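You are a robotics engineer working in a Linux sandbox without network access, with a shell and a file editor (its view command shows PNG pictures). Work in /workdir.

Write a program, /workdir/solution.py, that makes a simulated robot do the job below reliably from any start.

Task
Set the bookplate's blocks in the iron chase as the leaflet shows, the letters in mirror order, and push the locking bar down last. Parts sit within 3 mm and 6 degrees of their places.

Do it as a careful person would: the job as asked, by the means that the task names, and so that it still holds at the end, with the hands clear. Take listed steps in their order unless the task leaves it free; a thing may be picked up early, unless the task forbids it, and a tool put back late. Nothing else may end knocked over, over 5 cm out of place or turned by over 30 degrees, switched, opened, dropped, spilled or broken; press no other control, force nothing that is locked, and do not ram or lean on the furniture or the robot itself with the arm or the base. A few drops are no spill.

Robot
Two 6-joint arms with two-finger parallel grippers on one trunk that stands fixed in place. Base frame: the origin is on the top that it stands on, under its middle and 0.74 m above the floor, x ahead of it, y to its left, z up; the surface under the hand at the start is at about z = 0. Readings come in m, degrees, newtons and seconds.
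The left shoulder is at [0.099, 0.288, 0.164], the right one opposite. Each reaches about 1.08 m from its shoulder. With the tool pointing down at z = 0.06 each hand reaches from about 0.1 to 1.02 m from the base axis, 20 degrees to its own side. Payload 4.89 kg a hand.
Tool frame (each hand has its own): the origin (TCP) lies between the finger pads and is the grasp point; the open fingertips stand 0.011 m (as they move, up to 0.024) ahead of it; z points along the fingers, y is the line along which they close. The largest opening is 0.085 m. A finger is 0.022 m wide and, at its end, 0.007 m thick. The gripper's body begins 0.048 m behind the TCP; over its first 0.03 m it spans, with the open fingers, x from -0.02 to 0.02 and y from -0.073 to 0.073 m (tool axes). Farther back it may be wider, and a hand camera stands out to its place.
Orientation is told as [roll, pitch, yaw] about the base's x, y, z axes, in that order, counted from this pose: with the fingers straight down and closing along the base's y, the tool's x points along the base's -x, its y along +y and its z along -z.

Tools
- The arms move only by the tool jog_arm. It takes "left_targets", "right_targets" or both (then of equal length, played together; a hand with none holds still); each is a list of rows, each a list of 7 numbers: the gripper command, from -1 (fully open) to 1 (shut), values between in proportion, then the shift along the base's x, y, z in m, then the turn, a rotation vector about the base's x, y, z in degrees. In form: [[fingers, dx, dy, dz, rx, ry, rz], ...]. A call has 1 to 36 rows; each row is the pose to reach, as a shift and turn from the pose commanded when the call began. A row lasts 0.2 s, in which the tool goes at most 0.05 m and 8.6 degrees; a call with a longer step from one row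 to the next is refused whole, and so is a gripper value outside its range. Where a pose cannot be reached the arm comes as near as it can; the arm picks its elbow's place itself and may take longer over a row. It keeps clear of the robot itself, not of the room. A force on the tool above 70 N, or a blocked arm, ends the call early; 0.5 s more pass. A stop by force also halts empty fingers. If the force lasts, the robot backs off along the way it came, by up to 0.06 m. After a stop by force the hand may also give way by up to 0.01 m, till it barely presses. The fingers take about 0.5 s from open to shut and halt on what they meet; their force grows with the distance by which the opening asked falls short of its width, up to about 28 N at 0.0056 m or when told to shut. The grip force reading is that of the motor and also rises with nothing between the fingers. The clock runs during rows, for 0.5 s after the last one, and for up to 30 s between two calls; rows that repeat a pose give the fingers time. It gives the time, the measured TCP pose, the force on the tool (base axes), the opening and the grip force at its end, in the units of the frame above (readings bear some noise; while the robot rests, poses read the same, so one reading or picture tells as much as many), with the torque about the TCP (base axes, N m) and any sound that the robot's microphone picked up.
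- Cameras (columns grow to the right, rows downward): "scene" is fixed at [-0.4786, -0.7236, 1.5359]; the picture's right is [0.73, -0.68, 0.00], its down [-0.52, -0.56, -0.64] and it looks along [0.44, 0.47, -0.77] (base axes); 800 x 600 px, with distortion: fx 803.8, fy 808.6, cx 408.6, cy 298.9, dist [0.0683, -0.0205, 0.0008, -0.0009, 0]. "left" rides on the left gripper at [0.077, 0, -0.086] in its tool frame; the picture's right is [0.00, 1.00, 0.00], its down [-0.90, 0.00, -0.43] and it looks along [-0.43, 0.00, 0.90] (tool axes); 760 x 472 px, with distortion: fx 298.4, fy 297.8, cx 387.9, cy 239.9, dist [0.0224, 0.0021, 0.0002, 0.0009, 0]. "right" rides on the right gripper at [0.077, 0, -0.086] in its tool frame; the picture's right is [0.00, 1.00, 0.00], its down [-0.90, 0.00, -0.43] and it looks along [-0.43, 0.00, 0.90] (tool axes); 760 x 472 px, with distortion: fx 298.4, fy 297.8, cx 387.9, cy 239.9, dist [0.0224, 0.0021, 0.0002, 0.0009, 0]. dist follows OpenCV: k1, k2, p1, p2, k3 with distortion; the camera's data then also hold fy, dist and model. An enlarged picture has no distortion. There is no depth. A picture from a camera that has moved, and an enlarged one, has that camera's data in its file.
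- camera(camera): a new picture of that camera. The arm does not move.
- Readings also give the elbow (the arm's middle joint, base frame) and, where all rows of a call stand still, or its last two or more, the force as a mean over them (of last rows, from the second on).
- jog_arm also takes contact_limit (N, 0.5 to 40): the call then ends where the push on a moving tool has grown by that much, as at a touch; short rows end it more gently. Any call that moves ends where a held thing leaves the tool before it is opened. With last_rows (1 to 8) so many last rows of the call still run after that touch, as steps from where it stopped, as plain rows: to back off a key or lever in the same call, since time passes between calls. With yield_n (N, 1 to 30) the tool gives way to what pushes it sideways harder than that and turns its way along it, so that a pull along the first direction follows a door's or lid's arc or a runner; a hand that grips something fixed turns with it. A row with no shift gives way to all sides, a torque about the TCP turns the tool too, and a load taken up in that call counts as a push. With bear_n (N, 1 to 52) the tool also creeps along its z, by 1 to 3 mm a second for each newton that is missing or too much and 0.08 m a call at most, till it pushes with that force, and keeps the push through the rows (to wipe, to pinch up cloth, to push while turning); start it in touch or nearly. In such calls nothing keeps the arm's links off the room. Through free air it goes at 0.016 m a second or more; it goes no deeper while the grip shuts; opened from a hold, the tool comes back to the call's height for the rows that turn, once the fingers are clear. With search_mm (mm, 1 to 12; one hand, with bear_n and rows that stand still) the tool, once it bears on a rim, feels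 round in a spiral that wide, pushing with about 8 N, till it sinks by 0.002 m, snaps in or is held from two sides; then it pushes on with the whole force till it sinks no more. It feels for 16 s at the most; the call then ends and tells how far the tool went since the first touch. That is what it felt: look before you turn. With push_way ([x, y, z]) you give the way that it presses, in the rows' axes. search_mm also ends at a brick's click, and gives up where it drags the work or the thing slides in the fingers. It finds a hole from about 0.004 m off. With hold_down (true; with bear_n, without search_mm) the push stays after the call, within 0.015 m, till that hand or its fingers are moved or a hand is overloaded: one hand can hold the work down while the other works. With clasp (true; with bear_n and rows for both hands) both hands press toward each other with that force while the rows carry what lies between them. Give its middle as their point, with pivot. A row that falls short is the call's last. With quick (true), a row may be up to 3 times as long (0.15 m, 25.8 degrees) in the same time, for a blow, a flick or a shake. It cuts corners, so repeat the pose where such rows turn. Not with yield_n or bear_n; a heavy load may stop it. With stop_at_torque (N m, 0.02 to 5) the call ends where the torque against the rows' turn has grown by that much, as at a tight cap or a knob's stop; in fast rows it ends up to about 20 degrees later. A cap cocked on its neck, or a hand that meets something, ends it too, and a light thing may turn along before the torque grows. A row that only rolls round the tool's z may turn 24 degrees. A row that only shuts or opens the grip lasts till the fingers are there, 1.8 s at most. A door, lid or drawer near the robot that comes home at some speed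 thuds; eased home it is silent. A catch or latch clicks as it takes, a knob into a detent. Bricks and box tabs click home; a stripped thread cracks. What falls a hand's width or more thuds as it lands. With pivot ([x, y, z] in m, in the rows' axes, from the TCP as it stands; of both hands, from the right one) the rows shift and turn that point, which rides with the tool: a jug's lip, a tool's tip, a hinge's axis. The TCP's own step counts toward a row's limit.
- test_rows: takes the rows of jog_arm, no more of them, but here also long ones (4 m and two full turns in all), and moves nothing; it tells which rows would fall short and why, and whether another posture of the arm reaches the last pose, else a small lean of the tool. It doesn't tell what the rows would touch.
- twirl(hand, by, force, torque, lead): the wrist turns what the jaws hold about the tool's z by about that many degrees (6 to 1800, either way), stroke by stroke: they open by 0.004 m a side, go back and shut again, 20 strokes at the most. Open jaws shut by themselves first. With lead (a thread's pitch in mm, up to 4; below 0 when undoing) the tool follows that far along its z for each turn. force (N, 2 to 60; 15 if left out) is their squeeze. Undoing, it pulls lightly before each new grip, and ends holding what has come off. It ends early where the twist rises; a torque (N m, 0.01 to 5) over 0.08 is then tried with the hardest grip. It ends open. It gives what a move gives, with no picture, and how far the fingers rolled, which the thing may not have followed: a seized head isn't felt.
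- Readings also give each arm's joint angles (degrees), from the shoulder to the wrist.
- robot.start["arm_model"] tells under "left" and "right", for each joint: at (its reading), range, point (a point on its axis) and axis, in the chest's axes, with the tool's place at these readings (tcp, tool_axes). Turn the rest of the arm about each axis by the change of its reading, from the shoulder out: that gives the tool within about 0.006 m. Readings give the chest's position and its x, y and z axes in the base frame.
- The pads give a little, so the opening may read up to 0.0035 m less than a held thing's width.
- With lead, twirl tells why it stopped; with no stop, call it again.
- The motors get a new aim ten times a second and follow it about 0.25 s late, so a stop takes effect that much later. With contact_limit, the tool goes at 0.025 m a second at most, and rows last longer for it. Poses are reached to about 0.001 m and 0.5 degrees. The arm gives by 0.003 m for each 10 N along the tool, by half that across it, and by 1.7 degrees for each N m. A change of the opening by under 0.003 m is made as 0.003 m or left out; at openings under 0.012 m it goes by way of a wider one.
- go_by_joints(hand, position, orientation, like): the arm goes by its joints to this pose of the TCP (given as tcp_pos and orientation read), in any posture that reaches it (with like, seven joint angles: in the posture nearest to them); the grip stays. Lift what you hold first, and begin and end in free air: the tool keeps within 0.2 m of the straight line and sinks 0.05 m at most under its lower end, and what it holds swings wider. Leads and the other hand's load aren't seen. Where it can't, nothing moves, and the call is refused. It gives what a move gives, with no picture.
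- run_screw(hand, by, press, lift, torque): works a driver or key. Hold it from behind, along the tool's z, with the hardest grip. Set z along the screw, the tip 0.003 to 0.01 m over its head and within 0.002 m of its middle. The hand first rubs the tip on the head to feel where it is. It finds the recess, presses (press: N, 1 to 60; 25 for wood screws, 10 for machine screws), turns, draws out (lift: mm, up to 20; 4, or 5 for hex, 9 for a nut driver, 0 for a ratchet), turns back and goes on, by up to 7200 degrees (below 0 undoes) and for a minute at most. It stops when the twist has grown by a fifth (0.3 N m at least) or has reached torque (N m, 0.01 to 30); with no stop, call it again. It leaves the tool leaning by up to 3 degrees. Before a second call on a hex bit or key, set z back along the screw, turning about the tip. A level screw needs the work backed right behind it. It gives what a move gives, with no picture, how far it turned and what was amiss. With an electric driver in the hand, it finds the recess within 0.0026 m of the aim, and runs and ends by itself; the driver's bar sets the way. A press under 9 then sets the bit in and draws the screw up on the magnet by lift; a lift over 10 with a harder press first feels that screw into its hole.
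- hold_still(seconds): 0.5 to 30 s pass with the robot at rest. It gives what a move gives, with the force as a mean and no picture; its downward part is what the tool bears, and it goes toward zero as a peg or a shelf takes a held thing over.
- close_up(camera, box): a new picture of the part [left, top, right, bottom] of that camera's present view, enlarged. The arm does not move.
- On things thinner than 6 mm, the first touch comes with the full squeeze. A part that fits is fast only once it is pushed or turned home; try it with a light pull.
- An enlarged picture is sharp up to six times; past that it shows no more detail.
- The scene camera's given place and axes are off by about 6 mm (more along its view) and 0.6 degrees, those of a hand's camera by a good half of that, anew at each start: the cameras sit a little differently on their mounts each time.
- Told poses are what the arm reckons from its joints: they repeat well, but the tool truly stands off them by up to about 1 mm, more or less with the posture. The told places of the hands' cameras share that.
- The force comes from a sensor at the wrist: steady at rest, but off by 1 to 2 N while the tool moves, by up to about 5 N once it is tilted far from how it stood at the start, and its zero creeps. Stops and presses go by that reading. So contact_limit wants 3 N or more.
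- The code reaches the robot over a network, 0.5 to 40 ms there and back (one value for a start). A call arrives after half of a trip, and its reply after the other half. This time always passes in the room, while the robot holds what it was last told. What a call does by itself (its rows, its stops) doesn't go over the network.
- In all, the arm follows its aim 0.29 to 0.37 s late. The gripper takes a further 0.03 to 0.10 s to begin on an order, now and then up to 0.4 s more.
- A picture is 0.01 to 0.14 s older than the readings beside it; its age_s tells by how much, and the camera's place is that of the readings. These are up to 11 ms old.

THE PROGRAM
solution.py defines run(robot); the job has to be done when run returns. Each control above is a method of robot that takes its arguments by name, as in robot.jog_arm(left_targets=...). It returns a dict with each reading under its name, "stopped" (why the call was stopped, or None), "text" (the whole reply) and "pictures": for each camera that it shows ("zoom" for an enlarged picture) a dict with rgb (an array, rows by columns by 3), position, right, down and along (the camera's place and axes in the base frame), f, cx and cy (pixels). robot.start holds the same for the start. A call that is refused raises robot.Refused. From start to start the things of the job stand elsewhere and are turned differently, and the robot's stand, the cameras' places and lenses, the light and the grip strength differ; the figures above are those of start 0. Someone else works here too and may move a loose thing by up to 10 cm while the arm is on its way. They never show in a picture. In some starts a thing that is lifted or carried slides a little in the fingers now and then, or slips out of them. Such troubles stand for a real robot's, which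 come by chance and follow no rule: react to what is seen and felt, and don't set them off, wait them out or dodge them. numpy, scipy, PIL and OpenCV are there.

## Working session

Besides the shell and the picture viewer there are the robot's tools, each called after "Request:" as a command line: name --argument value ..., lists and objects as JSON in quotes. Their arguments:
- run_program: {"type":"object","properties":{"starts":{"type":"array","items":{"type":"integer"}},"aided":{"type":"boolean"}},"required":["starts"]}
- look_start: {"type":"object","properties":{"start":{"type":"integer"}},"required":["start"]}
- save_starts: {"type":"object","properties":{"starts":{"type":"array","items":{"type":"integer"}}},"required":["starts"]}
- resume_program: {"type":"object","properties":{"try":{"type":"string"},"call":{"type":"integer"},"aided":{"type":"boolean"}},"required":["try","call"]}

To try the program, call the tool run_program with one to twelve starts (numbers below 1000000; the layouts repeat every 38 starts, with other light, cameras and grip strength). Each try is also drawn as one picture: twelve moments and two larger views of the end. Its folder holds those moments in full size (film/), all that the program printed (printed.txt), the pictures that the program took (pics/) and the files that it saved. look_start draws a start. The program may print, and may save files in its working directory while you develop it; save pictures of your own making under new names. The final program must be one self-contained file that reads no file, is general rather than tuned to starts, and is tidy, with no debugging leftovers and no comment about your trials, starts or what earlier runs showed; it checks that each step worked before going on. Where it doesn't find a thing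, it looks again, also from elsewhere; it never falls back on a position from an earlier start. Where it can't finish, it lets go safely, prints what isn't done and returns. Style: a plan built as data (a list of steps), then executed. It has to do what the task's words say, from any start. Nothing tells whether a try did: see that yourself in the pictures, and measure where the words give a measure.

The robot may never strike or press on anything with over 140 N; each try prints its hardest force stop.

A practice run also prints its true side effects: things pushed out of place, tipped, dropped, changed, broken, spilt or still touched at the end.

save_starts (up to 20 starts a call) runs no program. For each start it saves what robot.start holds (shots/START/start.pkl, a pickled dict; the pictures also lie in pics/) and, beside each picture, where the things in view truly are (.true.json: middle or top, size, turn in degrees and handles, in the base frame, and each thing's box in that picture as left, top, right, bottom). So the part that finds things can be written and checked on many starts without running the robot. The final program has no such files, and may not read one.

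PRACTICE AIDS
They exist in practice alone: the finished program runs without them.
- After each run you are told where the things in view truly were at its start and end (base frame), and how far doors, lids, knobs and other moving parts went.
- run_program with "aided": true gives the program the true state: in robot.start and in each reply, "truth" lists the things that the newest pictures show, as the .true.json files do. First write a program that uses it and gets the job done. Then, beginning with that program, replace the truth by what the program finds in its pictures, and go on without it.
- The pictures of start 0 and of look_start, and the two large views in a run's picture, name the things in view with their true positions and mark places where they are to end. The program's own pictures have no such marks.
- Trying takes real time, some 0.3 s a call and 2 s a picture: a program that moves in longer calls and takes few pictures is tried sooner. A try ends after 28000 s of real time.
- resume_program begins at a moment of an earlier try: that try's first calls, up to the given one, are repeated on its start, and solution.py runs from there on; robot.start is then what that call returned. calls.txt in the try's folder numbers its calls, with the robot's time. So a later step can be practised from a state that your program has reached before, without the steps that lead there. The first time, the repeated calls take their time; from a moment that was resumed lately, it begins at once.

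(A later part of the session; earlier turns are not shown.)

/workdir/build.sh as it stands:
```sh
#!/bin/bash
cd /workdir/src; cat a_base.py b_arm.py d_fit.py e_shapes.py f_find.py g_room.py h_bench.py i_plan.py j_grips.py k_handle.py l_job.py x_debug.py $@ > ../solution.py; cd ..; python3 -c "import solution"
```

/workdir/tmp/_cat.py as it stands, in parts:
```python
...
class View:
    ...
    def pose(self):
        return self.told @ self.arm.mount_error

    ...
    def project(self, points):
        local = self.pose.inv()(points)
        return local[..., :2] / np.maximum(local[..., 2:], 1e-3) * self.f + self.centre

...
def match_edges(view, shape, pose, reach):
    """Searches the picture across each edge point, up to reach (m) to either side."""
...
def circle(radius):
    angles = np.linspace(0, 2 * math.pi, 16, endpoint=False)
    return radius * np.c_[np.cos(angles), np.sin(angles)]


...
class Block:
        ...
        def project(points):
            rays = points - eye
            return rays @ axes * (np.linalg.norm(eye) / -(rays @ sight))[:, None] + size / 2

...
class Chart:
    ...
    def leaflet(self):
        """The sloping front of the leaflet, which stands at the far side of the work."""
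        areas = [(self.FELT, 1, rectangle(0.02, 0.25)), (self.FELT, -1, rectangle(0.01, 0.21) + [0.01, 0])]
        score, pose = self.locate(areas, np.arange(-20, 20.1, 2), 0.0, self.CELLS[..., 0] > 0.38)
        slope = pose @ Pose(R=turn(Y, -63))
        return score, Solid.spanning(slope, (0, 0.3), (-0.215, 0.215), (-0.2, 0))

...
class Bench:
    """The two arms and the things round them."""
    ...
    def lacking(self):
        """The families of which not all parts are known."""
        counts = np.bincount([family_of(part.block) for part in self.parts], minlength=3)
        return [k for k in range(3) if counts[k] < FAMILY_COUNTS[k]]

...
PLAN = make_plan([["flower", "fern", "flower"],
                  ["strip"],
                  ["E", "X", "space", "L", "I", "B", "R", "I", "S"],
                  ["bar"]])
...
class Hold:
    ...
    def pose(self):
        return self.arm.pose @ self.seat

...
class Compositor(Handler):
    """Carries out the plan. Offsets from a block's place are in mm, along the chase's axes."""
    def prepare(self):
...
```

```bash
cd /workdir && cat > src/x_debug.py <<'E'


import time as _time, re, sys as _sys, pickle as _pickle
np.set_printoptions(precision=1, suppress=True, linewidth=170)
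_CLOCK = {"t": 0.0, "n": 0, "k": 0}
_REC = []
def debug(*a):
    print('%4d %4.0f' % (_CLOCK["n"], _CLOCK["t"]), *a)
def keep(tag, view, shape=None, pose=None):
    im = view.rgb.astype('uint8').copy()
    m = shape and match_edges(view, shape, pose, 0.0005)
    if m:
        for p, w in zip(view.project(pose(m.points)), m.weights):
            cv2.circle(im, tuple(np.int32(p * 16)), 24, (0, 255, 255) if w > .2 else (255, 0, 0), -1, cv2.LINE_AA, 4)
    cv2.imwrite('k%04d_%s.jpg' % (_CLOCK["n"], tag), im[:, :, ::-1])
_pr = lambda p: p and (p.p.copy(), p.R.copy())
_snap = Bench.snap
def _rec_snap(self, arm, target, span, *more):
    raw = {}
    pic = arm.picture
    view = _snap(self, arm, target, span, *more)
    stack, f = [], _sys._getframe(1)
    while f: stack.append(f.f_code.co_name); f = f.f_back
    hold = getattr(self, 'hold', None)
    _REC.append(dict(n=_CLOCK['n'], stack=stack, side=arm.side, told=_pr(view.told), f=view.f, centre=view.centre, screens=np.float32(view.screens),
        jpg=cv2.imencode('.jpg', _CLOCK['raw'][:, :, ::-1], [cv2.IMWRITE_JPEG_QUALITY, 96, cv2.IMWRITE_JPEG_SAMPLING_FACTOR, cv2.IMWRITE_JPEG_SAMPLING_FACTOR_444])[1],
        target=np.array(target), span=span, chase=_pr(self.chase), mount=_pr(arm.mount_error), tool=_pr(arm.pose), gap=arm.gap,
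        loose=[(p.block.name, _pr(p.pose)) for p in self.loose], placed=[PLAN.index(s) for s in self.placed],
        boards=[(_pr(b.pose), b.half) for b in self.boards], leaflet=(_pr(self.leaflet.pose), self.leaflet.half),
        hold=hold and (hold.block.name, _pr(hold.seat))))
    return view
Bench.snap = _rec_snap
class _Spy:
    def __init__(s, r): s.r = r; s.start = r.start; s.Refused = r.Refused
    def __getattr__(s, n):
        def call(**k):
            rep = getattr(s.r, n)(**k); _CLOCK["n"] += 1; _CLOCK["t"] = rep.get("time", _CLOCK["t"])
            if n == 'close_up': _CLOCK['raw'] = np.uint8(rep['pictures']['zoom']['rgb'])
            if n == 'jog_arm':
                odd = [l for l in rep['text'].split('\n') if not re.match(r'(time|left_|right_|chest|stopped)', l) and 'joints allow' not in l and l.strip()]
                if odd or rep['stopped'] and 'force on the tool changed' not in rep['stopped']:
                    debug('   reply:', rep['stopped'], '|', ' '.join(odd)[:300], '|', {k: v for k, v in rep.items() if k.endswith(('tcp_pos', 'gap'))})
            return rep
        return call
_run = run
def run(robot):
    import traceback
    t0 = _time.time()
    try: _run(_Spy(robot))
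    except Exception: traceback.print_exc(file=_sys.stdout)
    _pickle.dump(_REC, open('rec.pkl', 'wb'))
    debug('END cpu %.0f wall %.0f' % (_time.process_time(), _time.time() - t0))
    print(' ' * 1500)
E
cat > src/x_prep.py <<'E'
def _run(robot):
    c = Compositor(robot)
    c.prepare()
    print('lacking', c.lacking())
E
./build.sh x_prep.py
```

```text
(no output)
```

Request:
run_program --starts '[20,21,22,24,25,26,27,28,29,30,31,32]'

```text
start 20: the program ran to its end; ended at 253 s after 167 calls; force stops 0; side effects: none; picture: runs/017_start20/film.png
truly, at the start (base frame, m): iron chase middle [0.3, 0.022, 0.009], turned -98.0 degrees; letter e block middle [0.399, 0.168, 0.017], turned 155.0 degrees; letter x block middle [0.417, 0.376, 0.02], turned 180.0 degrees; blank space block middle [0.214, 0.263, 0.018], turned 10.0 degrees; letter l block middle [0.202, 0.404, 0.009], turned -108.0 degrees; letter i block middle [0.38, 0.235, 0.02], turned -33.0 degrees; letter b block middle [0.322, 0.342, 0.02], turned 48.0 degrees; letter r block middle [0.289, 0.41, 0.011], turned 71.0 degrees; letter i block middle [0.197, 0.336, 0.017], turned -77.0 degrees; letter s block middle [0.344, 0.185, 0.02], turned -36.0 degrees; fern block middle [0.478, -0.283, 0.018], turned 118.0 degrees; flower block middle [0.423, -0.177, 0.02], turned 78.0 degrees; flower block middle [0.386, -0.309, 0.018], turned 105.0 degrees; spacing strip middle [0.28, -0.2, 0.015], turned -92.0 degrees; locking bar middle [0.25, -0.338, 0.01], turned -4.0 degrees; bookplate leaflet middle [0.599, -0.001, 0.133], turned -91.0 degrees
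truly, at the end (base frame, m): iron chase middle [0.3, 0.022, 0.009], turned -98.0 degrees; letter e block middle [0.399, 0.168, 0.017], turned 155.0 degrees; letter x block middle [0.417, 0.376, 0.02], turned 180.0 degrees; letter i block middle [0.38, 0.235, 0.02], turned -33.0 degrees; letter b block middle [0.322, 0.342, 0.02], turned 48.0 degrees; letter r block middle [0.289, 0.41, 0.011], turned 71.0 degrees; letter s block middle [0.344, 0.185, 0.02], turned -36.0 degrees; fern block middle [0.478, -0.283, 0.018], turned 118.0 degrees; flower block middle [0.423, -0.177, 0.02], turned 78.0 degrees; flower block middle [0.386, -0.309, 0.018], turned 105.0 degrees; spacing strip middle [0.28, -0.2, 0.015], turned -92.0 degrees; locking bar middle [0.25, -0.338, 0.01], turned -4.0 degrees; block board middle [0.335, -0.2, 0.004], turned -90.0 degrees; bookplate leaflet middle [0.599, -0.001, 0.133], turned -91.0 degrees; type board middle [0.325, 0.28, 0.004], turned -90.0 degrees
2
 109  172 seen S [344.4 184.8  18.5] yaw -36.6 tilt 0.0 flat 1 like 0.86 fit 0.54 score 672 [('S', 0, 572)] 2
 115  180 seen I [380.8 234.9  18.4] yaw 146.6 tilt 0.0 flat 1 like 0.83 fit 0.62 score 496 [('L', 0, 275)] 2
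 121  188 seen space [214.4 263.2  18.4] yaw 10.1 tilt 0.0 flat 1 like 0.77 fit 0.47 score 600 [('space', 90, 442)] 2
 137  218 seen bar [ 250.4 -324.1   10.4] yaw -3.6 tilt 90.0 flat 1 like 0.91 fit 0.83 score 4413 [('bar', 90, 3962)] 4
 143  226 seen flower [ 423.1 -176.6   18.5] yaw 78.6 tilt 0.0 flat 1 like 0.87 fit 0.71 score 3161 [('flower', 0, 2691)] 2
 155  241 seen fern [ 477.4 -282.4   16.1] yaw -62.2 tilt 171.5 flat 0 like 0.47 fit 0.40 score 1798 [('fern', 171, 1798)] 4
 161  247 seen flower [ 385.4 -308.    16.8] yaw -75.2 tilt 13.6 flat 0 like 0.85 fit 0.57 score 2909 [('flower', 19, 2556)] 2
 167  253 seen strip [ 279.7 -199.3   14.7] yaw 88.1 tilt 0.0 flat 1 like 0.83 fit 0.70 score 2842 [('bar', 96, -1348)] 2
lacking []
 167  253 END cpu 61 wall 418

start 21: the program ran to its end; ended at 216 s after 141 calls; force stops 0; side effects: none; picture: runs/017_start21/film.png
truly, at the start (base frame, m): iron chase middle [0.325, 0.057, 0.009], turned -87.0 degrees; letter e block middle [0.28, 0.289, 0.02], turned 126.0 degrees; letter x block middle [0.412, 0.206, 0.02], turned -55.0 degrees; blank space block middle [0.166, 0.237, 0.01], turned -75.0 degrees; letter i block middle [0.449, 0.381, 0.017], turned -159.0 degrees; letter b block middle [0.44, 0.285, 0.02], turned 87.0 degrees; letter r block middle [0.318, 0.369, 0.02], turned -75.0 degrees; letter s block middle [0.349, 0.271, 0.02], turned 19.0 degrees; fern block middle [0.341, -0.206, 0.02], turned -83.0 degrees; flower block middle [0.422, -0.149, 0.02], turned -92.0 degrees; flower block middle [0.39, -0.299, 0.02], turned -40.0 degrees; spacing strip middle [0.274, -0.208, 0.015], turned -90.0 degrees; locking bar middle [0.164, -0.239, 0.025], turned 13.0 degrees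; bookplate leaflet middle [0.606, -0.034, 0.133], turned -83.0 degrees; type board middle [0.338, 0.273, 0.004], turned -90.0 degrees; block board middle [0.329, -0.206, 0.004], turned -88.0 degrees
truly, at the end (base frame, m): iron chase middle [0.325, 0.057, 0.009], turned -87.0 degrees; letter e block middle [0.28, 0.289, 0.02], turned 126.0 degrees; letter x block middle [0.412, 0.206, 0.02], turned -55.0 degrees; blank space block middle [0.166, 0.237, 0.01], turned -75.0 degrees; letter l block middle [0.166, 0.398, 0.012], turned 101.0 degrees; letter i block middle [0.449, 0.381, 0.017], turned -159.0 degrees; letter b block middle [0.44, 0.285, 0.02], turned 87.0 degrees; letter r block middle [0.318, 0.369, 0.02], turned -75.0 degrees; letter i block middle [0.167, 0.343, 0.012], turned 163.0 degrees; letter s block middle [0.349, 0.271, 0.02], turned 19.0 degrees; fern block middle [0.341, -0.206, 0.02], turned -83.0 degrees; flower block middle [0.422, -0.149, 0.02], turned -92.0 degrees; flower block middle [0.39, -0.299, 0.02], turned -40.0 degrees; spacing strip middle [0.274, -0.208, 0.015], turned -90.0 degrees; locking bar middle [0.164, -0.239, 0.025], turned 13.0 degrees; block board middle [0.329, -0.206, 0.004], turned -88.0 degrees
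] 2
  95  152 seen I [167.1 342.9  10. ] yaw 162.2 tilt 0.0 flat 1 like 0.80 fit 0.70 score 528 [('L', 0, 221)] 2
 101  160 seen space [166.4 236.6   9.8] yaw 105.9 tilt 0.0 flat 1 like 0.62 fit 0.66 score 443 [('space', 90, 308)] 2
 107  168 seen S [349.5 270.6  18.1] yaw 18.3 tilt 0.0 flat 1 like 0.77 fit 0.64 score 702 [('S', 0, 571)] 2
 117  192 seen flower [ 422.  -149.2   18.4] yaw 87.6 tilt 0.0 flat 1 like 0.88 fit 0.80 score 3255 [('flower', 0, 2761)] 2
 123  199 seen bar [ 164.6 -239.5   12.4] yaw 13.0 tilt 4.2 flat 0 like 0.91 fit 0.85 score 4374 [('bar', 90, 2818)] 2
 129  204 seen fern [ 341.5 -206.4   19.2] yaw -83.3 tilt 0.0 flat 1 like 0.61 fit 0.68 score 2525 [('flower', 176, 1101)] 2
 135  211 seen flower [ 389.9 -299.1   18.1] yaw 140.4 tilt 0.0 flat 1 like 0.89 fit 0.80 score 3249 [('flower', 0, 2747)] 2
 141  216 seen strip [ 274.4 -209.1   15.3] yaw 89.5 tilt 0.0 flat 1 like 0.63 fit 0.70 score 2106 [('strip', 2, -1146)] 2
lacking []
 141  216 END cpu 54 wall 377

start 22: the program ran to its end; ended at 223 s after 147 calls; force stops 0; side effects: none; picture: runs/017_start22/film.png
truly, at the start (base frame, m): iron chase middle [0.269, 0.056, 0.009], turned -91.0 degrees; letter e block middle [0.331, 0.245, 0.02], turned -57.0 degrees; letter x block middle [0.353, 0.349, 0.02], turned -60.0 degrees; blank space block middle [0.251, 0.218, 0.018], turned -87.0 degrees; letter i block middle [0.403, 0.39, 0.017], turned 159.0 degrees; letter b block middle [0.376, 0.299, 0.02], turned 110.0 degrees; letter r block middle [0.454, 0.222, 0.017], turned 95.0 degrees; letter s block middle [0.392, 0.17, 0.017], turned 21.0 degrees; fern block middle [0.34, -0.122, 0.02], turned 7.0 degrees; flower block middle [0.427, -0.184,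 0.02], turned 179.0 degrees; flower block middle [0.39, -0.293, 0.02], turned 171.0 degrees; spacing strip middle [0.28, -0.2, 0.015], turned -92.0 degrees; locking bar middle [0.129, -0.212, 0.02], turned -50.0 degrees; bookplate leaflet middle [0.607, 0.072, 0.133], turned -89.0 degrees; block board middle [0.335, -0.2, 0.004], turned -90.0 degrees
truly, at the end (base frame, m): iron chase middle [0.269, 0.056, 0.009], turned -91.0 degrees; letter e block middle [0.331, 0.245, 0.02], turned -57.0 degrees; letter x block middle [0.353, 0.349, 0.02], turned -60.0 degrees; blank space block middle [0.251, 0.218, 0.018], turned -87.0 degrees; letter l block middle [0.127, 0.285, 0.012], turned 70.0 degrees; letter i block middle [0.403, 0.39, 0.017], turned 159.0 degrees; letter b block middle [0.376, 0.299, 0.02], turned 110.0 degrees; letter r block middle [0.454, 0.222, 0.017], turned 95.0 degrees; letter i block middle [0.185, 0.348, 0.006], turned 79.0 degrees; letter s block middle [0.392, 0.17, 0.017], turned 21.0 degrees; fern block middle [0.34, -0.122, 0.02], turned 7.0 degrees; flower block middle [0.427, -0.184, 0.02], turned 179.0 degrees; flower block middle [0.39, -0.293, 0.02], turned 171.0 degrees; spacing strip middle [0.28, -0.2, 0.015], turned -92.0 degrees; locking bar middle [0.129, -0.212, 0.02], turned -50.0 degrees; block board middle [0.335, -0.2, 0.004], turned -90.0 degrees
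2)] 2
 101  158 seen E [330.7 245.1  19. ] yaw -57.3 tilt 0.0 flat 1 like 0.83 fit 0.70 score 833 [('B', 0, 578)] 2
 107  166 seen I [402.4 390.1  15.5] yaw 158.7 tilt 19.2 flat 0 like 0.87 fit 0.68 score 576 [('L', 19, 350)] 2
 113  174 seen space [250.7 218.1  17.9] yaw 94.7 tilt 0.0 flat 1 like 0.61 fit 0.51 score 460 [('space', 90, 286)] 2
 123  200 seen fern [ 339.8 -122.2   18.7] yaw 7.8 tilt 0.0 flat 1 like 0.65 fit 0.83 score 2818 [('fern', 180, 1744)] 2
 129  206 seen bar [ 128.7 -212.9    7.7] yaw 130.3 tilt 0.0 flat 1 like 0.96 fit 0.92 score 4453 [('bar', 90, 2729)] 2
 135  212 seen flower [ 426.6 -184.3   18.3] yaw -0.4 tilt 0.0 flat 1 like 0.89 fit 0.68 score 3174 [('flower', 0, 2723)] 2
 141  217 seen flower [ 389.8 -293.    18.4] yaw 172.0 tilt 0.0 flat 1 like 0.89 fit 0.73 score 3207 [('flower', 0, 2718)] 2
 147  223 seen strip [ 279.5 -200.4   15.1] yaw 88.8 tilt 0.0 flat 1 like 0.81 fit 0.93 score 2908 [('bar', 90, -1362)] 2
lacking []
 147  223 END cpu 54 wall 396

start 24: the program ran to its end; ended at 238 s after 159 calls; force stops 0; side effects: none; picture: runs/017_start24/film.png
truly, at the start (base frame, m): iron chase middle [0.377, 0.029, 0.009], turned 104.0 degrees; letter e block middle [0.291, 0.332, 0.02], turned 118.0 degrees; letter x block middle [0.409, 0.213, 0.02], turned 47.0 degrees; blank space block middle [0.217, 0.253, 0.018], turned -17.0 degrees; letter i block middle [0.282, 0.158, 0.006], turned 59.0 degrees; letter b block middle [0.434, 0.261, 0.02], turned -72.0 degrees; letter r block middle [0.435, 0.327, 0.02], turned 126.0 degrees; letter i block middle [0.235, 0.392, 0.016], turned 7.0 degrees; letter s block middle [0.317, 0.404, 0.008], turned 108.0 degrees; fern block middle [0.345, -0.223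, 0.02], turned -88.0 degrees; flower block middle [0.441, -0.219, 0.02], turned 12.0 degrees; flower block middle [0.455, -0.308, 0.018], turned -19.0 degrees; spacing strip middle [0.268, -0.199, 0.015], turned -92.0 degrees; locking bar middle [0.126, -0.248, 0.02], turned -71.0 degrees; bookplate leaflet middle [0.606, 0.094, 0.133], turned -91.0 degrees; type board middle [0.325, 0.28, 0.004], turned -90.0 degrees
truly, at the end (base frame, m): iron chase middle [0.377, 0.029, 0.009], turned 104.0 degrees; letter e block middle [0.291, 0.332, 0.02], turned 118.0 degrees; letter x block middle [0.409, 0.213, 0.02], turned 47.0 degrees; blank space block middle [0.217, 0.253, 0.018], turned -17.0 degrees; letter l block middle [0.145, 0.316, 0.012], turned -138.0 degrees; letter i block middle [0.282, 0.158, 0.006], turned 59.0 degrees; letter b block middle [0.434, 0.261, 0.02], turned -72.0 degrees; letter r block middle [0.435, 0.327, 0.02], turned 126.0 degrees; letter i block middle [0.235, 0.392, 0.016], turned 7.0 degrees; letter s block middle [0.317, 0.404, 0.008], turned 108.0 degrees; fern block middle [0.345, -0.223, 0.02], turned -88.0 degrees; flower block middle [0.441, -0.219, 0.02], turned 12.0 degrees; flower block middle [0.455, -0.308, 0.018], turned -19.0 degrees; spacing strip middle [0.268, -0.199, 0.015], turned -92.0 degrees; locking bar middle [0.126, -0.248, 0.02], turned -71.0 degrees; block board middle [0.323, -0.199, 0.004], turned -90.0 degrees
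.8] yaw 177.4 tilt 98.2 flat 0 like 0.37 fit 0.17 score 184 [('I', 169, 173)] 4
 113  172 nothing at [212.5 257.5  16. ]
 119  180 seen L [144.6 316.2  11. ] yaw -138.9 tilt 0.0 flat 1 like 0.66 fit 0.61 score 649 [('I', 0, 401)] 2
 125  189 seen I [234.4 392.2  15.5] yaw 5.9 tilt 17.1 flat 0 like 0.70 fit 0.68 score 442 [('L', 19, 240)] 2
 135  214 seen bar [ 126.5 -248.6    7.7] yaw 109.3 tilt 0.0 flat 1 like 0.88 fit 0.87 score 4209 [('bar', 90, 2856)] 2
 141  220 seen flower [ 454.6 -308.    16.8] yaw -19.3 tilt 12.2 flat 0 like 0.84 fit 0.80 score 3035 [('flower', 16, 2520)] 2
 147  226 seen fern [ 345.5 -223.9   18.2] yaw -87.7 tilt 0.0 flat 1 like 0.64 fit 0.66 score 2657 [('fern', 0, 1722)] 2
 153  232 seen flower [ 441.4 -220.    18.4] yaw 11.9 tilt 0.0 flat 1 like 0.86 fit 0.79 score 3084 [('flower', 0, 2627)] 2
 159  238 seen strip [ 268.6 -200.1   15. ] yaw 87.8 tilt 0.0 flat 1 like 0.60 fit 0.90 score 2132 [('strip', 3, -1678)] 2
lacking [2]
 159  238 END cpu 62 wall 429

start 25: the program ran to its end; ended at 268 s after 177 calls; force stops 0; side effects: none; picture: runs/017_start25/film.png
truly, at the start (base frame, m): iron chase middle [0.199, -0.016, 0.009], turned 119.0 degrees; letter e block middle [0.419, 0.18, 0.01], turned 78.0 degrees; letter x block middle [0.292, 0.229, 0.02], turned -119.0 degrees; blank space block middle [0.099, 0.133, 0.01], turned 93.0 degrees; letter i block middle [0.37, 0.137, 0.02], turned -13.0 degrees; letter b block middle [0.325, 0.164, 0.02], turned -130.0 degrees; letter r block middle [0.25, 0.324, 0.02], turned 8.0 degrees; letter i block middle [0.195, 0.297, 0.02], turned -145.0 degrees; letter s block middle [0.241, 0.173, 0.02], turned -98.0 degrees; fern block middle [0.299, -0.256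, 0.02], turned -82.0 degrees; flower block middle [0.396, -0.256, 0.02], turned 129.0 degrees; flower block middle [0.426, -0.331, 0.019], turned -89.0 degrees; spacing strip middle [0.219, -0.196, 0.015], turned -174.0 degrees; locking bar middle [0.105, -0.295, 0.025], turned 163.0 degrees; bookplate leaflet middle [0.573, -0.029, 0.133], turned -93.0 degrees; block board middle [0.287, -0.257, 0.004], turned -87.0 degrees
truly, at the end (base frame, m): iron chase middle [0.199, -0.016, 0.009], turned 119.0 degrees; letter e block middle [0.419, 0.18, 0.01], turned 78.0 degrees; blank space block middle [0.099, 0.133, 0.01], turned 93.0 degrees; letter l block middle [0.082, 0.277, 0.012], turned 89.0 degrees; letter i block middle [0.37, 0.137, 0.02], turned -13.0 degrees; letter b block middle [0.325, 0.164, 0.02], turned -130.0 degrees; letter r block middle [0.25, 0.324, 0.02], turned 8.0 degrees; letter i block middle [0.195, 0.297, 0.02], turned -145.0 degrees; letter s block middle [0.241, 0.173, 0.02], turned -98.0 degrees; fern block middle [0.299, -0.256, 0.02], turned -82.0 degrees; flower block middle [0.396, -0.256, 0.02], turned 129.0 degrees; flower block middle [0.426, -0.331, 0.019], turned -89.0 degrees; spacing strip middle [0.219, -0.196, 0.015], turned -174.0 degrees; locking bar middle [0.105, -0.295, 0.025], turned 163.0 degrees; type board middle [0.275, 0.23, 0.004], turned -90.0 degrees; bookplate leaflet middle [0.573, -0.029, 0.133], turned -93.0 degrees
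9)] 2
 107  166 seen S [242.3 171.   18.6] yaw -97.4 tilt 0.0 flat 1 like 0.61 fit 0.45 score 528 [('S', 0, 435)] 2
 119  184 seen space [104.  133.5  10. ] yaw 92.1 tilt 0.0 flat 1 like 0.41 fit 0.35 score 277 [('space', 90, 226)] 4
 135  218 seen flower [ 396.  -257.6   18. ] yaw 128.4 tilt 0.0 flat 1 like 0.75 fit 0.21 score 2449 [('flower', 0, 2309)] 4
 141  223 seen fern [ 298.7 -257.3   18.1] yaw -81.4 tilt 0.0 flat 1 like 0.60 fit 0.51 score 2377 [('fern', 180, 1540)] 2
 147  229 seen flower [ 425.2 -332.    17.7] yaw 91.8 tilt 15.3 flat 0 like 0.76 fit 0.53 score 2679 [('flower', 19, 2452)] 2
 161  241 seen bar [ 107.7 -295.3   12.4] yaw 164.0 tilt 4.8 flat 0 like 0.81 fit 0.66 score 3551 [('bar', 90, 2370)] 4
 167  247 seen strip [ 220.7 -196.3   15. ] yaw 6.3 tilt 0.0 flat 1 like 0.72 fit 0.70 score 2432 [('bar', 85, -1335)] 2
 177  268 seen I [198.1 297.6  17.9] yaw 34.8 tilt 0.0 flat 1 like 0.67 fit 0.39 score 472 [('L', 0, 225)] 2
lacking []
 177  268 END cpu 63 wall 443

start 26: the program ran to its end; ended at 244 s after 154 calls; force stops 0; side effects: none; picture: runs/017_start26/film.png
truly, at the start (base frame, m): iron chase middle [0.307, 0.105, 0.009], turned -82.0 degrees; letter e block middle [0.283, 0.403, 0.02], turned 142.0 degrees; letter x block middle [0.342, 0.31, 0.02], turned 99.0 degrees; blank space block middle [0.215, 0.289, 0.018], turned 104.0 degrees; letter l block middle [0.227, 0.425, 0.02], turned 34.0 degrees; letter i block middle [0.417, 0.377, 0.02], turned -36.0 degrees; letter b block middle [0.333, 0.393, 0.02], turned -175.0 degrees; letter r block middle [0.474, 0.325, 0.011], turned -169.0 degrees; letter i block middle [0.138, 0.327, 0.012], turned -166.0 degrees; letter s block middle [0.29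, 0.291, 0.02], turned 19.0 degrees; fern block middle [0.35, -0.058, 0.02], turned 97.0 degrees; flower block middle [0.368, -0.208, 0.02], turned -137.0 degrees; flower block middle [0.458, -0.196, 0.02], turned -30.0 degrees; spacing strip middle [0.274, -0.195, 0.015], turned -98.0 degrees; locking bar middle [0.132, -0.237, 0.02], turned -125.0 degrees; bookplate leaflet middle [0.605, 0.106, 0.133], turned -91.0 degrees
truly, at the end (base frame, m): iron chase middle [0.307, 0.105, 0.009], turned -82.0 degrees; letter e block middle [0.283, 0.403, 0.02], turned 142.0 degrees; letter x block middle [0.342, 0.31, 0.02], turned 99.0 degrees; blank space block middle [0.215, 0.289, 0.018], turned 104.0 degrees; letter l block middle [0.227, 0.425, 0.02], turned 34.0 degrees; letter i block middle [0.417, 0.377, 0.02], turned -36.0 degrees; letter b block middle [0.333, 0.393, 0.02], turned -175.0 degrees; letter r block middle [0.474, 0.325, 0.011], turned -169.0 degrees; letter i block middle [0.138, 0.327, 0.012], turned -166.0 degrees; letter s block middle [0.29, 0.291, 0.02], turned 19.0 degrees; fern block middle [0.35, -0.058, 0.02], turned 97.0 degrees; flower block middle [0.368, -0.208, 0.02], turned -137.0 degrees; flower block middle [0.458, -0.196, 0.02], turned -30.0 degrees; spacing strip middle [0.274, -0.195, 0.015], turned -98.0 degrees; locking bar middle [0.132, -0.237, 0.02], turned -125.0 degrees; block board middle [0.335, -0.15, 0.004], turned -90.0 degrees
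', 0, 328)] 2
 102  172 seen space [215.  288.8  17.9] yaw 105.8 tilt 0.0 flat 1 like 0.61 fit 0.58 score 465 [('space', 90, 330)] 2
 108  180 seen S [290.3 290.9  18.6] yaw 19.0 tilt 0.0 flat 1 like 0.79 fit 0.63 score 721 [('S', 0, 594)] 2
 114  188 seen I [417.  376.7  18.5] yaw 144.7 tilt 0.0 flat 1 like 0.80 fit 0.60 score 545 [('L', 0, 303)] 2
 130  219 seen fern [350.3 -57.8  18.6] yaw 97.1 tilt 0.0 flat 1 like 0.69 fit 0.77 score 2995 [('fern', 0, 2020)] 4
 136  226 seen bar [ 132.  -236.8    6.1] yaw 54.9 tilt 0.0 flat 1 like 0.89 fit 0.91 score 4631 [('bar', 88, 3242)] 2
 142  232 seen flower [ 458.2 -195.6   18.3] yaw 150.3 tilt 0.0 flat 1 like 0.86 fit 0.78 score 3159 [('flower', 0, 2646)] 2
 148  238 seen flower [ 368.1 -207.7   18.6] yaw 43.1 tilt 0.0 flat 1 like 0.88 fit 0.75 score 3154 [('flower', 0, 2666)] 2
 154  244 seen strip [ 274.  -194.8   14.9] yaw 82.0 tilt 0.0 flat 1 like 0.39 fit 0.92 score 1408 [('bar', 96, -685)] 2
lacking []
 154  244 END cpu 58 wall 419

start 27: the program ran to its end; ended at 228 s after 154 calls; force stops 0; side effects: none; picture: runs/017_start27/film.png
truly, at the start (base frame, m): iron chase middle [0.322, 0.042, 0.009], turned -94.0 degrees; letter e block middle [0.378, 0.163, 0.01], turned -56.0 degrees; letter x block middle [0.458, 0.311, 0.017], turned -76.0 degrees; blank space block middle [0.251, 0.218, 0.018], turned -87.0 degrees; letter l block middle [0.243, 0.317, 0.02], turned -123.0 degrees; letter i block middle [0.297, 0.161, 0.006], turned 109.0 degrees; letter b block middle [0.379, 0.354, 0.02], turned 2.0 degrees; letter r block middle [0.398, 0.293, 0.02], turned 133.0 degrees; letter i block middle [0.212, 0.271, 0.02], turned -68.0 degrees; letter s block middle [0.382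, 0.232, 0.02], turned -76.0 degrees; fern block middle [0.339, -0.207, 0.02], turned 156.0 degrees; flower block middle [0.428, -0.17, 0.02], turned -93.0 degrees; flower block middle [0.341, -0.302, 0.02], turned 161.0 degrees; spacing strip middle [0.281, -0.228, 0.015], turned -91.0 degrees; locking bar middle [0.139, -0.25, 0.024], turned -171.0 degrees; bookplate leaflet middle [0.592, 0.074, 0.133], turned -89.0 degrees
truly, at the end (base frame, m): iron chase middle [0.322, 0.042, 0.009], turned -94.0 degrees; letter e block middle [0.378, 0.163, 0.01], turned -56.0 degrees; letter x block middle [0.458, 0.311, 0.017], turned -76.0 degrees; blank space block middle [0.251, 0.218, 0.018], turned -87.0 degrees; letter l block middle [0.243, 0.317, 0.02], turned -123.0 degrees; letter i block middle [0.297, 0.161, 0.006], turned 109.0 degrees; letter b block middle [0.379, 0.354, 0.02], turned 2.0 degrees; letter r block middle [0.398, 0.293, 0.02], turned 133.0 degrees; letter i block middle [0.212, 0.271, 0.02], turned -68.0 degrees; letter s block middle [0.382, 0.232, 0.02], turned -76.0 degrees; fern block middle [0.339, -0.207, 0.02], turned 156.0 degrees; flower block middle [0.428, -0.17, 0.02], turned -93.0 degrees; flower block middle [0.341, -0.302, 0.02], turned 161.0 degrees; spacing strip middle [0.281, -0.228, 0.015], turned -91.0 degrees; locking bar middle [0.139, -0.25, 0.024], turned -171.0 degrees; block board middle [0.336, -0.227, 0.004], turned -89.0 degrees
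 2
 108  162 seen I [212.4 270.5  18.6] yaw 111.9 tilt 0.0 flat 1 like 0.79 fit 0.65 score 527 [('L', 0, 326)] 2
 114  170 seen X [457.6 310.2  16.1] yaw -75.5 tilt 19.6 flat 0 like 0.75 fit 0.58 score 949 [('X', 20, 912)] 2
 120  179 seen space [251.1 217.5  17.9] yaw 94.3 tilt 0.0 flat 1 like 0.44 fit 0.51 score 337 [('space', 90, 245)] 2
 130  204 seen flower [ 428.7 -169.6   18.8] yaw 87.4 tilt 0.0 flat 1 like 0.86 fit 0.70 score 3140 [('flower', 0, 2687)] 2
 136  211 seen bar [ 139.8 -250.7   12. ] yaw 9.0 tilt 3.1 flat 0 like 0.93 fit 0.85 score 4256 [('bar', 90, 2641)] 2
 142  216 seen fern [ 339.6 -207.    18.7] yaw 156.1 tilt 0.0 flat 1 like 0.55 fit 0.60 score 2263 [('flower', 177, 1180)] 2
 148  222 seen flower [ 341.6 -302.2   18.7] yaw 161.1 tilt 0.0 flat 1 like 0.87 fit 0.70 score 3153 [('flower', 0, 2761)] 2
 154  228 seen strip [ 280.9 -228.7   14.7] yaw 89.3 tilt 0.0 flat 1 like 0.59 fit 0.92 score 2106 [('strip', 2, -1365)] 2
lacking []
 154  228 END cpu 60 wall 417

start 28: the program ran to its end; ended at 233 s after 149 calls; force stops 0; side effects: none; picture: runs/017_start28/film.png
truly, at the start (base frame, m): iron chase middle [0.309, 0.005, 0.009], turned -159.0 degrees; letter e block middle [0.379, 0.282, 0.02], turned -46.0 degrees; letter x block middle [0.21, 0.229, 0.02], turned 174.0 degrees; blank space block middle [0.114, 0.199, 0.01], turned 134.0 degrees; letter i block middle [0.414, 0.142, 0.006], turned 6.0 degrees; letter b block middle [0.295, 0.147, 0.02], turned -104.0 degrees; letter r block middle [0.293, 0.322, 0.02], turned -125.0 degrees; letter s block middle [0.298, 0.193, 0.02], turned 84.0 degrees; fern block middle [0.302, -0.225, 0.02], turned -112.0 degrees; flower block middle [0.389, -0.258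, 0.02], turned 121.0 degrees; flower block middle [0.283, -0.334, 0.02], turned 89.0 degrees; spacing strip middle [0.23, -0.239, 0.015], turned -93.0 degrees; locking bar middle [0.115, -0.301, 0.025], turned 171.0 degrees; bookplate leaflet middle [0.569, 0.005, 0.133], turned -88.0 degrees; block board middle [0.285, -0.241, 0.004], turned -91.0 degrees
truly, at the end (base frame, m): iron chase middle [0.309, 0.005, 0.009], turned -159.0 degrees; letter e block middle [0.379, 0.282, 0.02], turned -46.0 degrees; letter x block middle [0.21, 0.229, 0.02], turned 174.0 degrees; blank space block middle [0.114, 0.199, 0.01], turned 134.0 degrees; letter l block middle [0.198, 0.341, 0.017], turned 175.0 degrees; letter i block middle [0.414, 0.142, 0.006], turned 6.0 degrees; letter b block middle [0.295, 0.147, 0.02], turned -104.0 degrees; letter r block middle [0.293, 0.322, 0.02], turned -125.0 degrees; letter i block middle [0.078, 0.275, 0.012], turned 177.0 degrees; letter s block middle [0.298, 0.193, 0.02], turned 84.0 degrees; fern block middle [0.302, -0.225, 0.02], turned -112.0 degrees; flower block middle [0.389, -0.258, 0.02], turned 121.0 degrees; flower block middle [0.283, -0.334, 0.02], turned 89.0 degrees; spacing strip middle [0.23, -0.239, 0.015], turned -93.0 degrees; locking bar middle [0.115, -0.301, 0.025], turned 171.0 degrees; block board middle [0.285, -0.241, 0.004], turned -91.0 degrees
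5)] 2
 103  169 seen I [ 77.9 273.9  10.7] yaw -3.1 tilt 0.0 flat 1 like 0.83 fit 0.75 score 634 [('L', 5, 330)] 2
 109  176 seen space [114.5 198.5   9.9] yaw 132.4 tilt 0.0 flat 1 like 0.66 fit 0.66 score 503 [('space', 89, 312)] 2
 115  184 seen S [298.3 192.3  18.8] yaw 84.4 tilt 0.0 flat 1 like 0.83 fit 0.64 score 754 [('S', 0, 647)] 2
 125  210 seen bar [ 112.6 -301.4   15. ] yaw 171.3 tilt 0.0 flat 1 like 0.90 fit 0.51 score 3045 [('bar', 102, 2325)] 2
 131  215 seen fern [ 302.4 -225.7   18.6] yaw -112.6 tilt 0.0 flat 1 like 0.67 fit 0.70 score 2813 [('fern', 0, 1768)] 2
 137  221 seen flower [ 283.7 -334.3   18.7] yaw 88.7 tilt 0.0 flat 1 like 0.87 fit 0.61 score 3048 [('flower', 0, 2699)] 2
 143  227 seen flower [ 389.8 -257.9   18.1] yaw 120.7 tilt 0.0 flat 1 like 0.89 fit 0.71 score 3227 [('flower', 0, 2797)] 2
 149  233 seen strip [ 229.9 -240.8   14.7] yaw 86.4 tilt 0.0 flat 1 like 0.77 fit 0.92 score 2780 [('strip', 2, -1501)] 2
lacking []
 149  233 END cpu 55 wall 413

start 29: the program ran to its end; ended at 218 s after 147 calls; force stops 0; side effects: none; picture: runs/017_start29/film.png
truly, at the start (base frame, m): iron chase middle [0.328, 0.041, 0.009], turned 24.0 degrees; letter e block middle [0.414, 0.384, 0.018], turned 31.0 degrees; letter x block middle [0.315, 0.357, 0.02], turned 147.0 degrees; blank space block middle [0.116, 0.206, 0.01], turned -31.0 degrees; letter i block middle [0.269, 0.203, 0.02], turned 101.0 degrees; letter b block middle [0.4, 0.306, 0.02], turned -94.0 degrees; letter r block middle [0.378, 0.184, 0.02], turned 90.0 degrees; letter i block middle [0.213, 0.279, 0.02], turned 178.0 degrees; letter s block middle [0.36, 0.232, 0.02], turned 22.0 degrees; fern block middle [0.326, -0.248, 0.02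], turned 56.0 degrees; flower block middle [0.419, -0.235, 0.02], turned 1.0 degrees; flower block middle [0.433, -0.309, 0.018], turned -179.0 degrees; spacing strip middle [0.268, -0.195, 0.015], turned -94.0 degrees; locking bar middle [0.172, -0.219, 0.026], turned -62.0 degrees; bookplate leaflet middle [0.612, 0.102, 0.133], turned -93.0 degrees; type board middle [0.326, 0.282, 0.004], turned -93.0 degrees
truly, at the end (base frame, m): iron chase middle [0.328, 0.041, 0.009], turned 24.0 degrees; letter e block middle [0.414, 0.384, 0.018], turned 31.0 degrees; letter x block middle [0.315, 0.357, 0.02], turned 147.0 degrees; blank space block middle [0.116, 0.206, 0.01], turned -31.0 degrees; letter l block middle [0.14, 0.301, 0.012], turned 124.0 degrees; letter i block middle [0.269, 0.203, 0.02], turned 101.0 degrees; letter b block middle [0.4, 0.306, 0.02], turned -94.0 degrees; letter r block middle [0.378, 0.184, 0.02], turned 90.0 degrees; letter i block middle [0.213, 0.279, 0.02], turned 178.0 degrees; letter s block middle [0.36, 0.232, 0.02], turned 22.0 degrees; fern block middle [0.326, -0.248, 0.02], turned 56.0 degrees; flower block middle [0.419, -0.235, 0.02], turned 1.0 degrees; flower block middle [0.433, -0.309, 0.018], turned -179.0 degrees; spacing strip middle [0.268, -0.195, 0.015], turned -94.0 degrees; locking bar middle [0.172, -0.219, 0.026], turned -62.0 degrees; block board middle [0.323, -0.198, 0.004], turned -92.0 degrees
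554)] 2
  95  145 seen space [115.8 205.9  10. ] yaw 148.1 tilt 0.0 flat 1 like 0.68 fit 0.54 score 522 [('space', 90, 289)] 2
 101  154 seen S [359.3 231.2  18.2] yaw 21.6 tilt 0.0 flat 1 like 0.82 fit 0.60 score 753 [('S', 0, 617)] 2
 107  162 seen I [212.5 279.3  19.3] yaw -2.1 tilt 0.5 flat 0 like 0.85 fit 0.57 score 606 [('L', 8, 416)] 2
 123  196 seen flower [ 432.8 -308.9   16.9] yaw 0.7 tilt 14.5 flat 0 like 0.87 fit 0.65 score 3039 [('flower', 18, 2686)] 4
 129  202 seen bar [ 173.7 -219.1   13.6] yaw 117.5 tilt 6.5 flat 0 like 0.92 fit 0.79 score 4162 [('bar', 104, 3093)] 2
 135  207 seen flower [ 418.8 -234.9   18.5] yaw -0.0 tilt 0.0 flat 1 like 0.89 fit 0.63 score 3111 [('flower', 0, 2833)] 2
 141  212 seen fern [ 326.3 -247.6   19.1] yaw 55.8 tilt 0.0 flat 1 like 0.70 fit 0.71 score 2905 [('fern', 0, 1894)] 2
 147  218 seen strip [ 268.3 -196.1   15. ] yaw 84.9 tilt 0.0 flat 1 like 0.76 fit 0.89 score 2707 [('strip', 4, -1454)] 2
lacking []
 147  218 END cpu 55 wall 392

start 30: the program ran to its end; ended at 215 s after 147 calls; force stops 0; side effects: none; picture: runs/017_start30/film.png
truly, at the start (base frame, m): iron chase middle [0.297, -0.061, 0.009], turned -90.0 degrees; letter e block middle [0.331, 0.243, 0.02], turned 96.0 degrees; letter x block middle [0.306, 0.128, 0.02], turned 119.0 degrees; blank space block middle [0.121, 0.143, 0.01], turned -117.0 degrees; letter l block middle [0.132, 0.239, 0.012], turned 30.0 degrees; letter i block middle [0.322, 0.19, 0.02], turned 176.0 degrees; letter b block middle [0.377, 0.153, 0.02], turned -168.0 degrees; letter r block middle [0.423, 0.248, 0.02], turned 118.0 degrees; letter i block middle [0.226, 0.191, 0.02], turned -4.0 degrees; letter s block middle [0.386,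 0.075, 0.02], turned -79.0 degrees; fern block middle [0.37, -0.213, 0.02], turned -65.0 degrees; flower block middle [0.419, -0.29, 0.02], turned 88.0 degrees; flower block middle [0.437, -0.406, 0.019], turned -34.0 degrees; spacing strip middle [0.28, -0.3, 0.015], turned -92.0 degrees; locking bar middle [0.212, -0.388, 0.028], turned 87.0 degrees; bookplate leaflet middle [0.587, -0.113, 0.133], turned -90.0 degrees
truly, at the end (base frame, m): iron chase middle [0.297, -0.061, 0.009], turned -90.0 degrees; letter e block middle [0.331, 0.243, 0.02], turned 96.0 degrees; letter x block middle [0.306, 0.128, 0.02], turned 119.0 degrees; blank space block middle [0.121, 0.143, 0.01], turned -117.0 degrees; letter l block middle [0.132, 0.239, 0.012], turned 30.0 degrees; letter i block middle [0.322, 0.19, 0.02], turned 176.0 degrees; letter b block middle [0.377, 0.153, 0.02], turned -168.0 degrees; letter r block middle [0.423, 0.248, 0.02], turned 118.0 degrees; letter i block middle [0.226, 0.191, 0.02], turned -4.0 degrees; letter s block middle [0.386, 0.075, 0.02], turned -79.0 degrees; fern block middle [0.37, -0.213, 0.02], turned -65.0 degrees; flower block middle [0.419, -0.29, 0.02], turned 88.0 degrees; flower block middle [0.437, -0.406, 0.019], turned -34.0 degrees; spacing strip middle [0.28, -0.3, 0.015], turned -92.0 degrees; block board middle [0.335, -0.3, 0.004], turned -90.0 degrees; bookplate leaflet middle [0.587, -0.113, 0.133], turned -90.0 degrees
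ce', 90, 281)] 2
 101  153 seen E [330.4 243.   19. ] yaw 96.2 tilt 0.0 flat 1 like 0.64 fit 0.60 score 671 [('L', 0, 491)] 2
 107  161 seen I [225.8 191.4  18.4] yaw -4.2 tilt 0.0 flat 1 like 0.68 fit 0.54 score 489 [('L', 0, 355)] 2
 113  168 seen I [321.4 189.7  18.6] yaw -4.0 tilt 0.0 flat 1 like 0.73 fit 0.65 score 521 [('L', 1, 239)] 2
 123  192 seen flower [ 419.1 -289.3   18.2] yaw 88.0 tilt 0.0 flat 1 like 0.90 fit 0.70 score 3250 [('flower', 0, 2838)] 2
 129  199 seen bar [ 211.1 -388.3   15. ] yaw 86.9 tilt 0.0 flat 1 like 0.92 fit 0.48 score 3727 [('bar', 90, 2692)] 2
 135  204 seen fern [ 370.  -212.4   18.7] yaw -65.1 tilt 0.0 flat 1 like 0.61 fit 0.71 score 2515 [('fern', 180, 2137)] 2
 141  210 seen strip [ 280.  -303.3   15. ] yaw 88.0 tilt 0.0 flat 1 like 0.82 fit 0.70 score 2584 [('bar', 94, -1010)] 2
 147  215 seen flower [ 436.6 -404.6   18.1] yaw -34.2 tilt 12.4 flat 0 like 0.88 fit 0.49 score 2978 [('flower', 9, 2587)] 2
lacking []
 147  215 END cpu 54 wall 385

start 31: the program ran to its end; ended at 234 s after 160 calls; force stops 0; side effects: none; picture: runs/017_start31/film.png
truly, at the start (base frame, m): iron chase middle [0.328, 0.025, 0.009], turned -167.0 degrees; letter e block middle [0.422, 0.162, 0.01], turned 144.0 degrees; letter x block middle [0.292, 0.17, 0.017], turned 43.0 degrees; blank space block middle [0.127, 0.263, 0.01], turned 74.0 degrees; letter l block middle [0.23, 0.373, 0.02], turned 6.0 degrees; letter i block middle [0.299, 0.246, 0.02], turned -146.0 degrees; letter b block middle [0.354, 0.276, 0.02], turned 63.0 degrees; letter r block middle [0.382, 0.408, 0.011], turned 84.0 degrees; letter i block middle [0.227, 0.294, 0.02], turned -4.0 degrees; letter s block middle [0.306, 0.324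, 0.02], turned -74.0 degrees; fern block middle [0.442, -0.157, 0.02], turned -173.0 degrees; flower block middle [0.426, -0.251, 0.02], turned 98.0 degrees; flower block middle [0.322, -0.292, 0.02], turned -125.0 degrees; spacing strip middle [0.268, -0.199, 0.015], turned -94.0 degrees; locking bar middle [0.162, -0.193, 0.024], turned 67.0 degrees; bookplate leaflet middle [0.623, -0.017, 0.133], turned -92.0 degrees
truly, at the end (base frame, m): iron chase middle [0.328, 0.025, 0.009], turned -167.0 degrees; letter e block middle [0.422, 0.162, 0.01], turned 144.0 degrees; letter x block middle [0.292, 0.17, 0.017], turned 43.0 degrees; blank space block middle [0.127, 0.263, 0.01], turned 74.0 degrees; letter l block middle [0.23, 0.373, 0.02], turned 6.0 degrees; letter i block middle [0.299, 0.246, 0.02], turned -146.0 degrees; letter b block middle [0.354, 0.276, 0.02], turned 63.0 degrees; letter r block middle [0.382, 0.408, 0.011], turned 84.0 degrees; letter i block middle [0.227, 0.294, 0.02], turned -4.0 degrees; letter s block middle [0.306, 0.324, 0.02], turned -74.0 degrees; fern block middle [0.442, -0.157, 0.02], turned -173.0 degrees; flower block middle [0.426, -0.251, 0.02], turned 98.0 degrees; flower block middle [0.322, -0.292, 0.02], turned -125.0 degrees; spacing strip middle [0.268, -0.199, 0.015], turned -94.0 degrees; locking bar middle [0.162, -0.193, 0.024], turned 67.0 degrees; block board middle [0.323, -0.201, 0.004], turned -92.0 degrees
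718)] 2
 114  170 seen S [306.  324.3  18.9] yaw -73.9 tilt 0.0 flat 1 like 0.78 fit 0.57 score 698 [('S', 0, 588)] 2
 120  179 seen space [126.9 264.1  10. ] yaw 75.1 tilt 0.0 flat 1 like 0.38 fit 0.62 score 302 [('space', 90, 149)] 2
 126  187 seen I [299.1 245.8  18.7] yaw 33.8 tilt 0.0 flat 1 like 0.77 fit 0.71 score 591 [('L', 0, 313)] 2
 136  211 seen bar [ 163.1 -192.2   11.2] yaw 67.3 tilt 6.4 flat 0 like 0.94 fit 0.82 score 4743 [('bar', 90, 3264)] 2
 142  217 seen fern [ 442.3 -156.9   18.8] yaw -173.1 tilt 0.0 flat 1 like 0.72 fit 0.74 score 3042 [('fern', 172, 1485)] 2
 148  223 seen flower [ 426.3 -250.5   18.7] yaw 97.7 tilt 0.0 flat 1 like 0.90 fit 0.75 score 3234 [('flower', 0, 2741)] 2
 154  228 seen flower [ 322.  -291.2   18.7] yaw 55.3 tilt 0.0 flat 1 like 0.90 fit 0.68 score 3177 [('flower', 0, 2743)] 2
 160  234 seen strip [ 267.1 -197.7   15. ] yaw 86.0 tilt 0.0 flat 1 like 0.63 fit 0.91 score 2245 [('bar', 90, -1100)] 2
lacking []
 160  234 END cpu 59 wall 405

start 32: the program ran to its end; ended at 224 s after 147 calls; force stops 0; side effects: none; picture: runs/017_start32/film.png
truly, at the start (base frame, m): iron chase middle [0.305, 0.063, 0.009], turned 167.0 degrees; letter e block middle [0.283, 0.323, 0.02], turned 4.0 degrees; letter x block middle [0.475, 0.248, 0.012], turned -4.0 degrees; blank space block middle [0.207, 0.256, 0.018], turned -178.0 degrees; letter l block middle [0.234, 0.343, 0.02], turned -52.0 degrees; letter i block middle [0.359, 0.205, 0.02], turned -105.0 degrees; letter b block middle [0.438, 0.312, 0.02], turned 154.0 degrees; letter r block middle [0.34, 0.386, 0.018], turned -51.0 degrees; letter i block middle [0.178, 0.342, 0.012], turned -15.0 degrees; letter s block middle [0.406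, 0.375, 0.02], turned -163.0 degrees; fern block middle [0.431, -0.273, 0.02], turned -177.0 degrees; flower block middle [0.436, -0.138, 0.02], turned 32.0 degrees; flower block middle [0.354, -0.294, 0.02], turned 99.0 degrees; spacing strip middle [0.332, -0.16, 0.015], turned -81.0 degrees; locking bar middle [0.162, -0.245, 0.025], turned -155.0 degrees; bookplate leaflet middle [0.609, 0.074, 0.133], turned -94.0 degrees
truly, at the end (base frame, m): iron chase middle [0.305, 0.063, 0.009], turned 167.0 degrees; letter e block middle [0.283, 0.323, 0.02], turned 4.0 degrees; letter x block middle [0.475, 0.248, 0.012], turned -4.0 degrees; blank space block middle [0.207, 0.256, 0.018], turned -178.0 degrees; letter l block middle [0.234, 0.343, 0.02], turned -52.0 degrees; letter i block middle [0.359, 0.205, 0.02], turned -105.0 degrees; letter b block middle [0.438, 0.312, 0.02], turned 154.0 degrees; letter r block middle [0.34, 0.386, 0.018], turned -51.0 degrees; letter s block middle [0.406, 0.375, 0.02], turned -163.0 degrees; fern block middle [0.431, -0.273, 0.02], turned -177.0 degrees; flower block middle [0.436, -0.138, 0.02], turned 32.0 degrees; flower block middle [0.354, -0.294, 0.02], turned 99.0 degrees; spacing strip middle [0.332, -0.16, 0.015], turned -81.0 degrees; locking bar middle [0.162, -0.245, 0.025], turned -155.0 degrees; block board middle [0.326, -0.198, 0.004], turned -80.0 degrees; bookplate leaflet middle [0.609, 0.074, 0.133], turned -94.0 degrees
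 0, 603)] 2
 101  159 seen I [358.8 204.5  19. ] yaw 74.8 tilt 0.0 flat 1 like 0.83 fit 0.62 score 618 [('L', 9, 384)] 2
 107  169 seen I [178.5 342.2  10.1] yaw 165.3 tilt 0.0 flat 1 like 0.84 fit 0.42 score 525 [('L', 1, 265)] 2
 113  176 seen space [206.9 255.6  17.8] yaw 1.6 tilt 0.0 flat 1 like 0.68 fit 0.52 score 533 [('space', 90, 311)] 2
 123  201 seen fern [ 430.2 -273.    18.8] yaw -176.6 tilt 0.0 flat 1 like 0.76 fit 0.63 score 3121 [('fern', 0, 2061)] 2
 129  207 seen bar [ 162.1 -245.5   12. ] yaw 25.8 tilt 4.2 flat 0 like 0.89 fit 0.87 score 4416 [('bar', 90, 2951)] 2
 135  212 seen flower [ 435.4 -139.    18.5] yaw 32.2 tilt 0.0 flat 1 like 0.89 fit 0.69 score 3170 [('flower', 0, 2695)] 2
 141  218 seen flower [ 353.6 -294.    18.5] yaw 99.8 tilt 0.0 flat 1 like 0.86 fit 0.56 score 3002 [('flower', 0, 2600)] 2
 147  224 seen strip [ 331.8 -161.3   15.6] yaw 99.6 tilt 0.0 flat 1 like 0.47 fit 0.74 score 1598 [('bar', 95, -646)] 2
lacking []
 147  224 END cpu 56 wall 382
```

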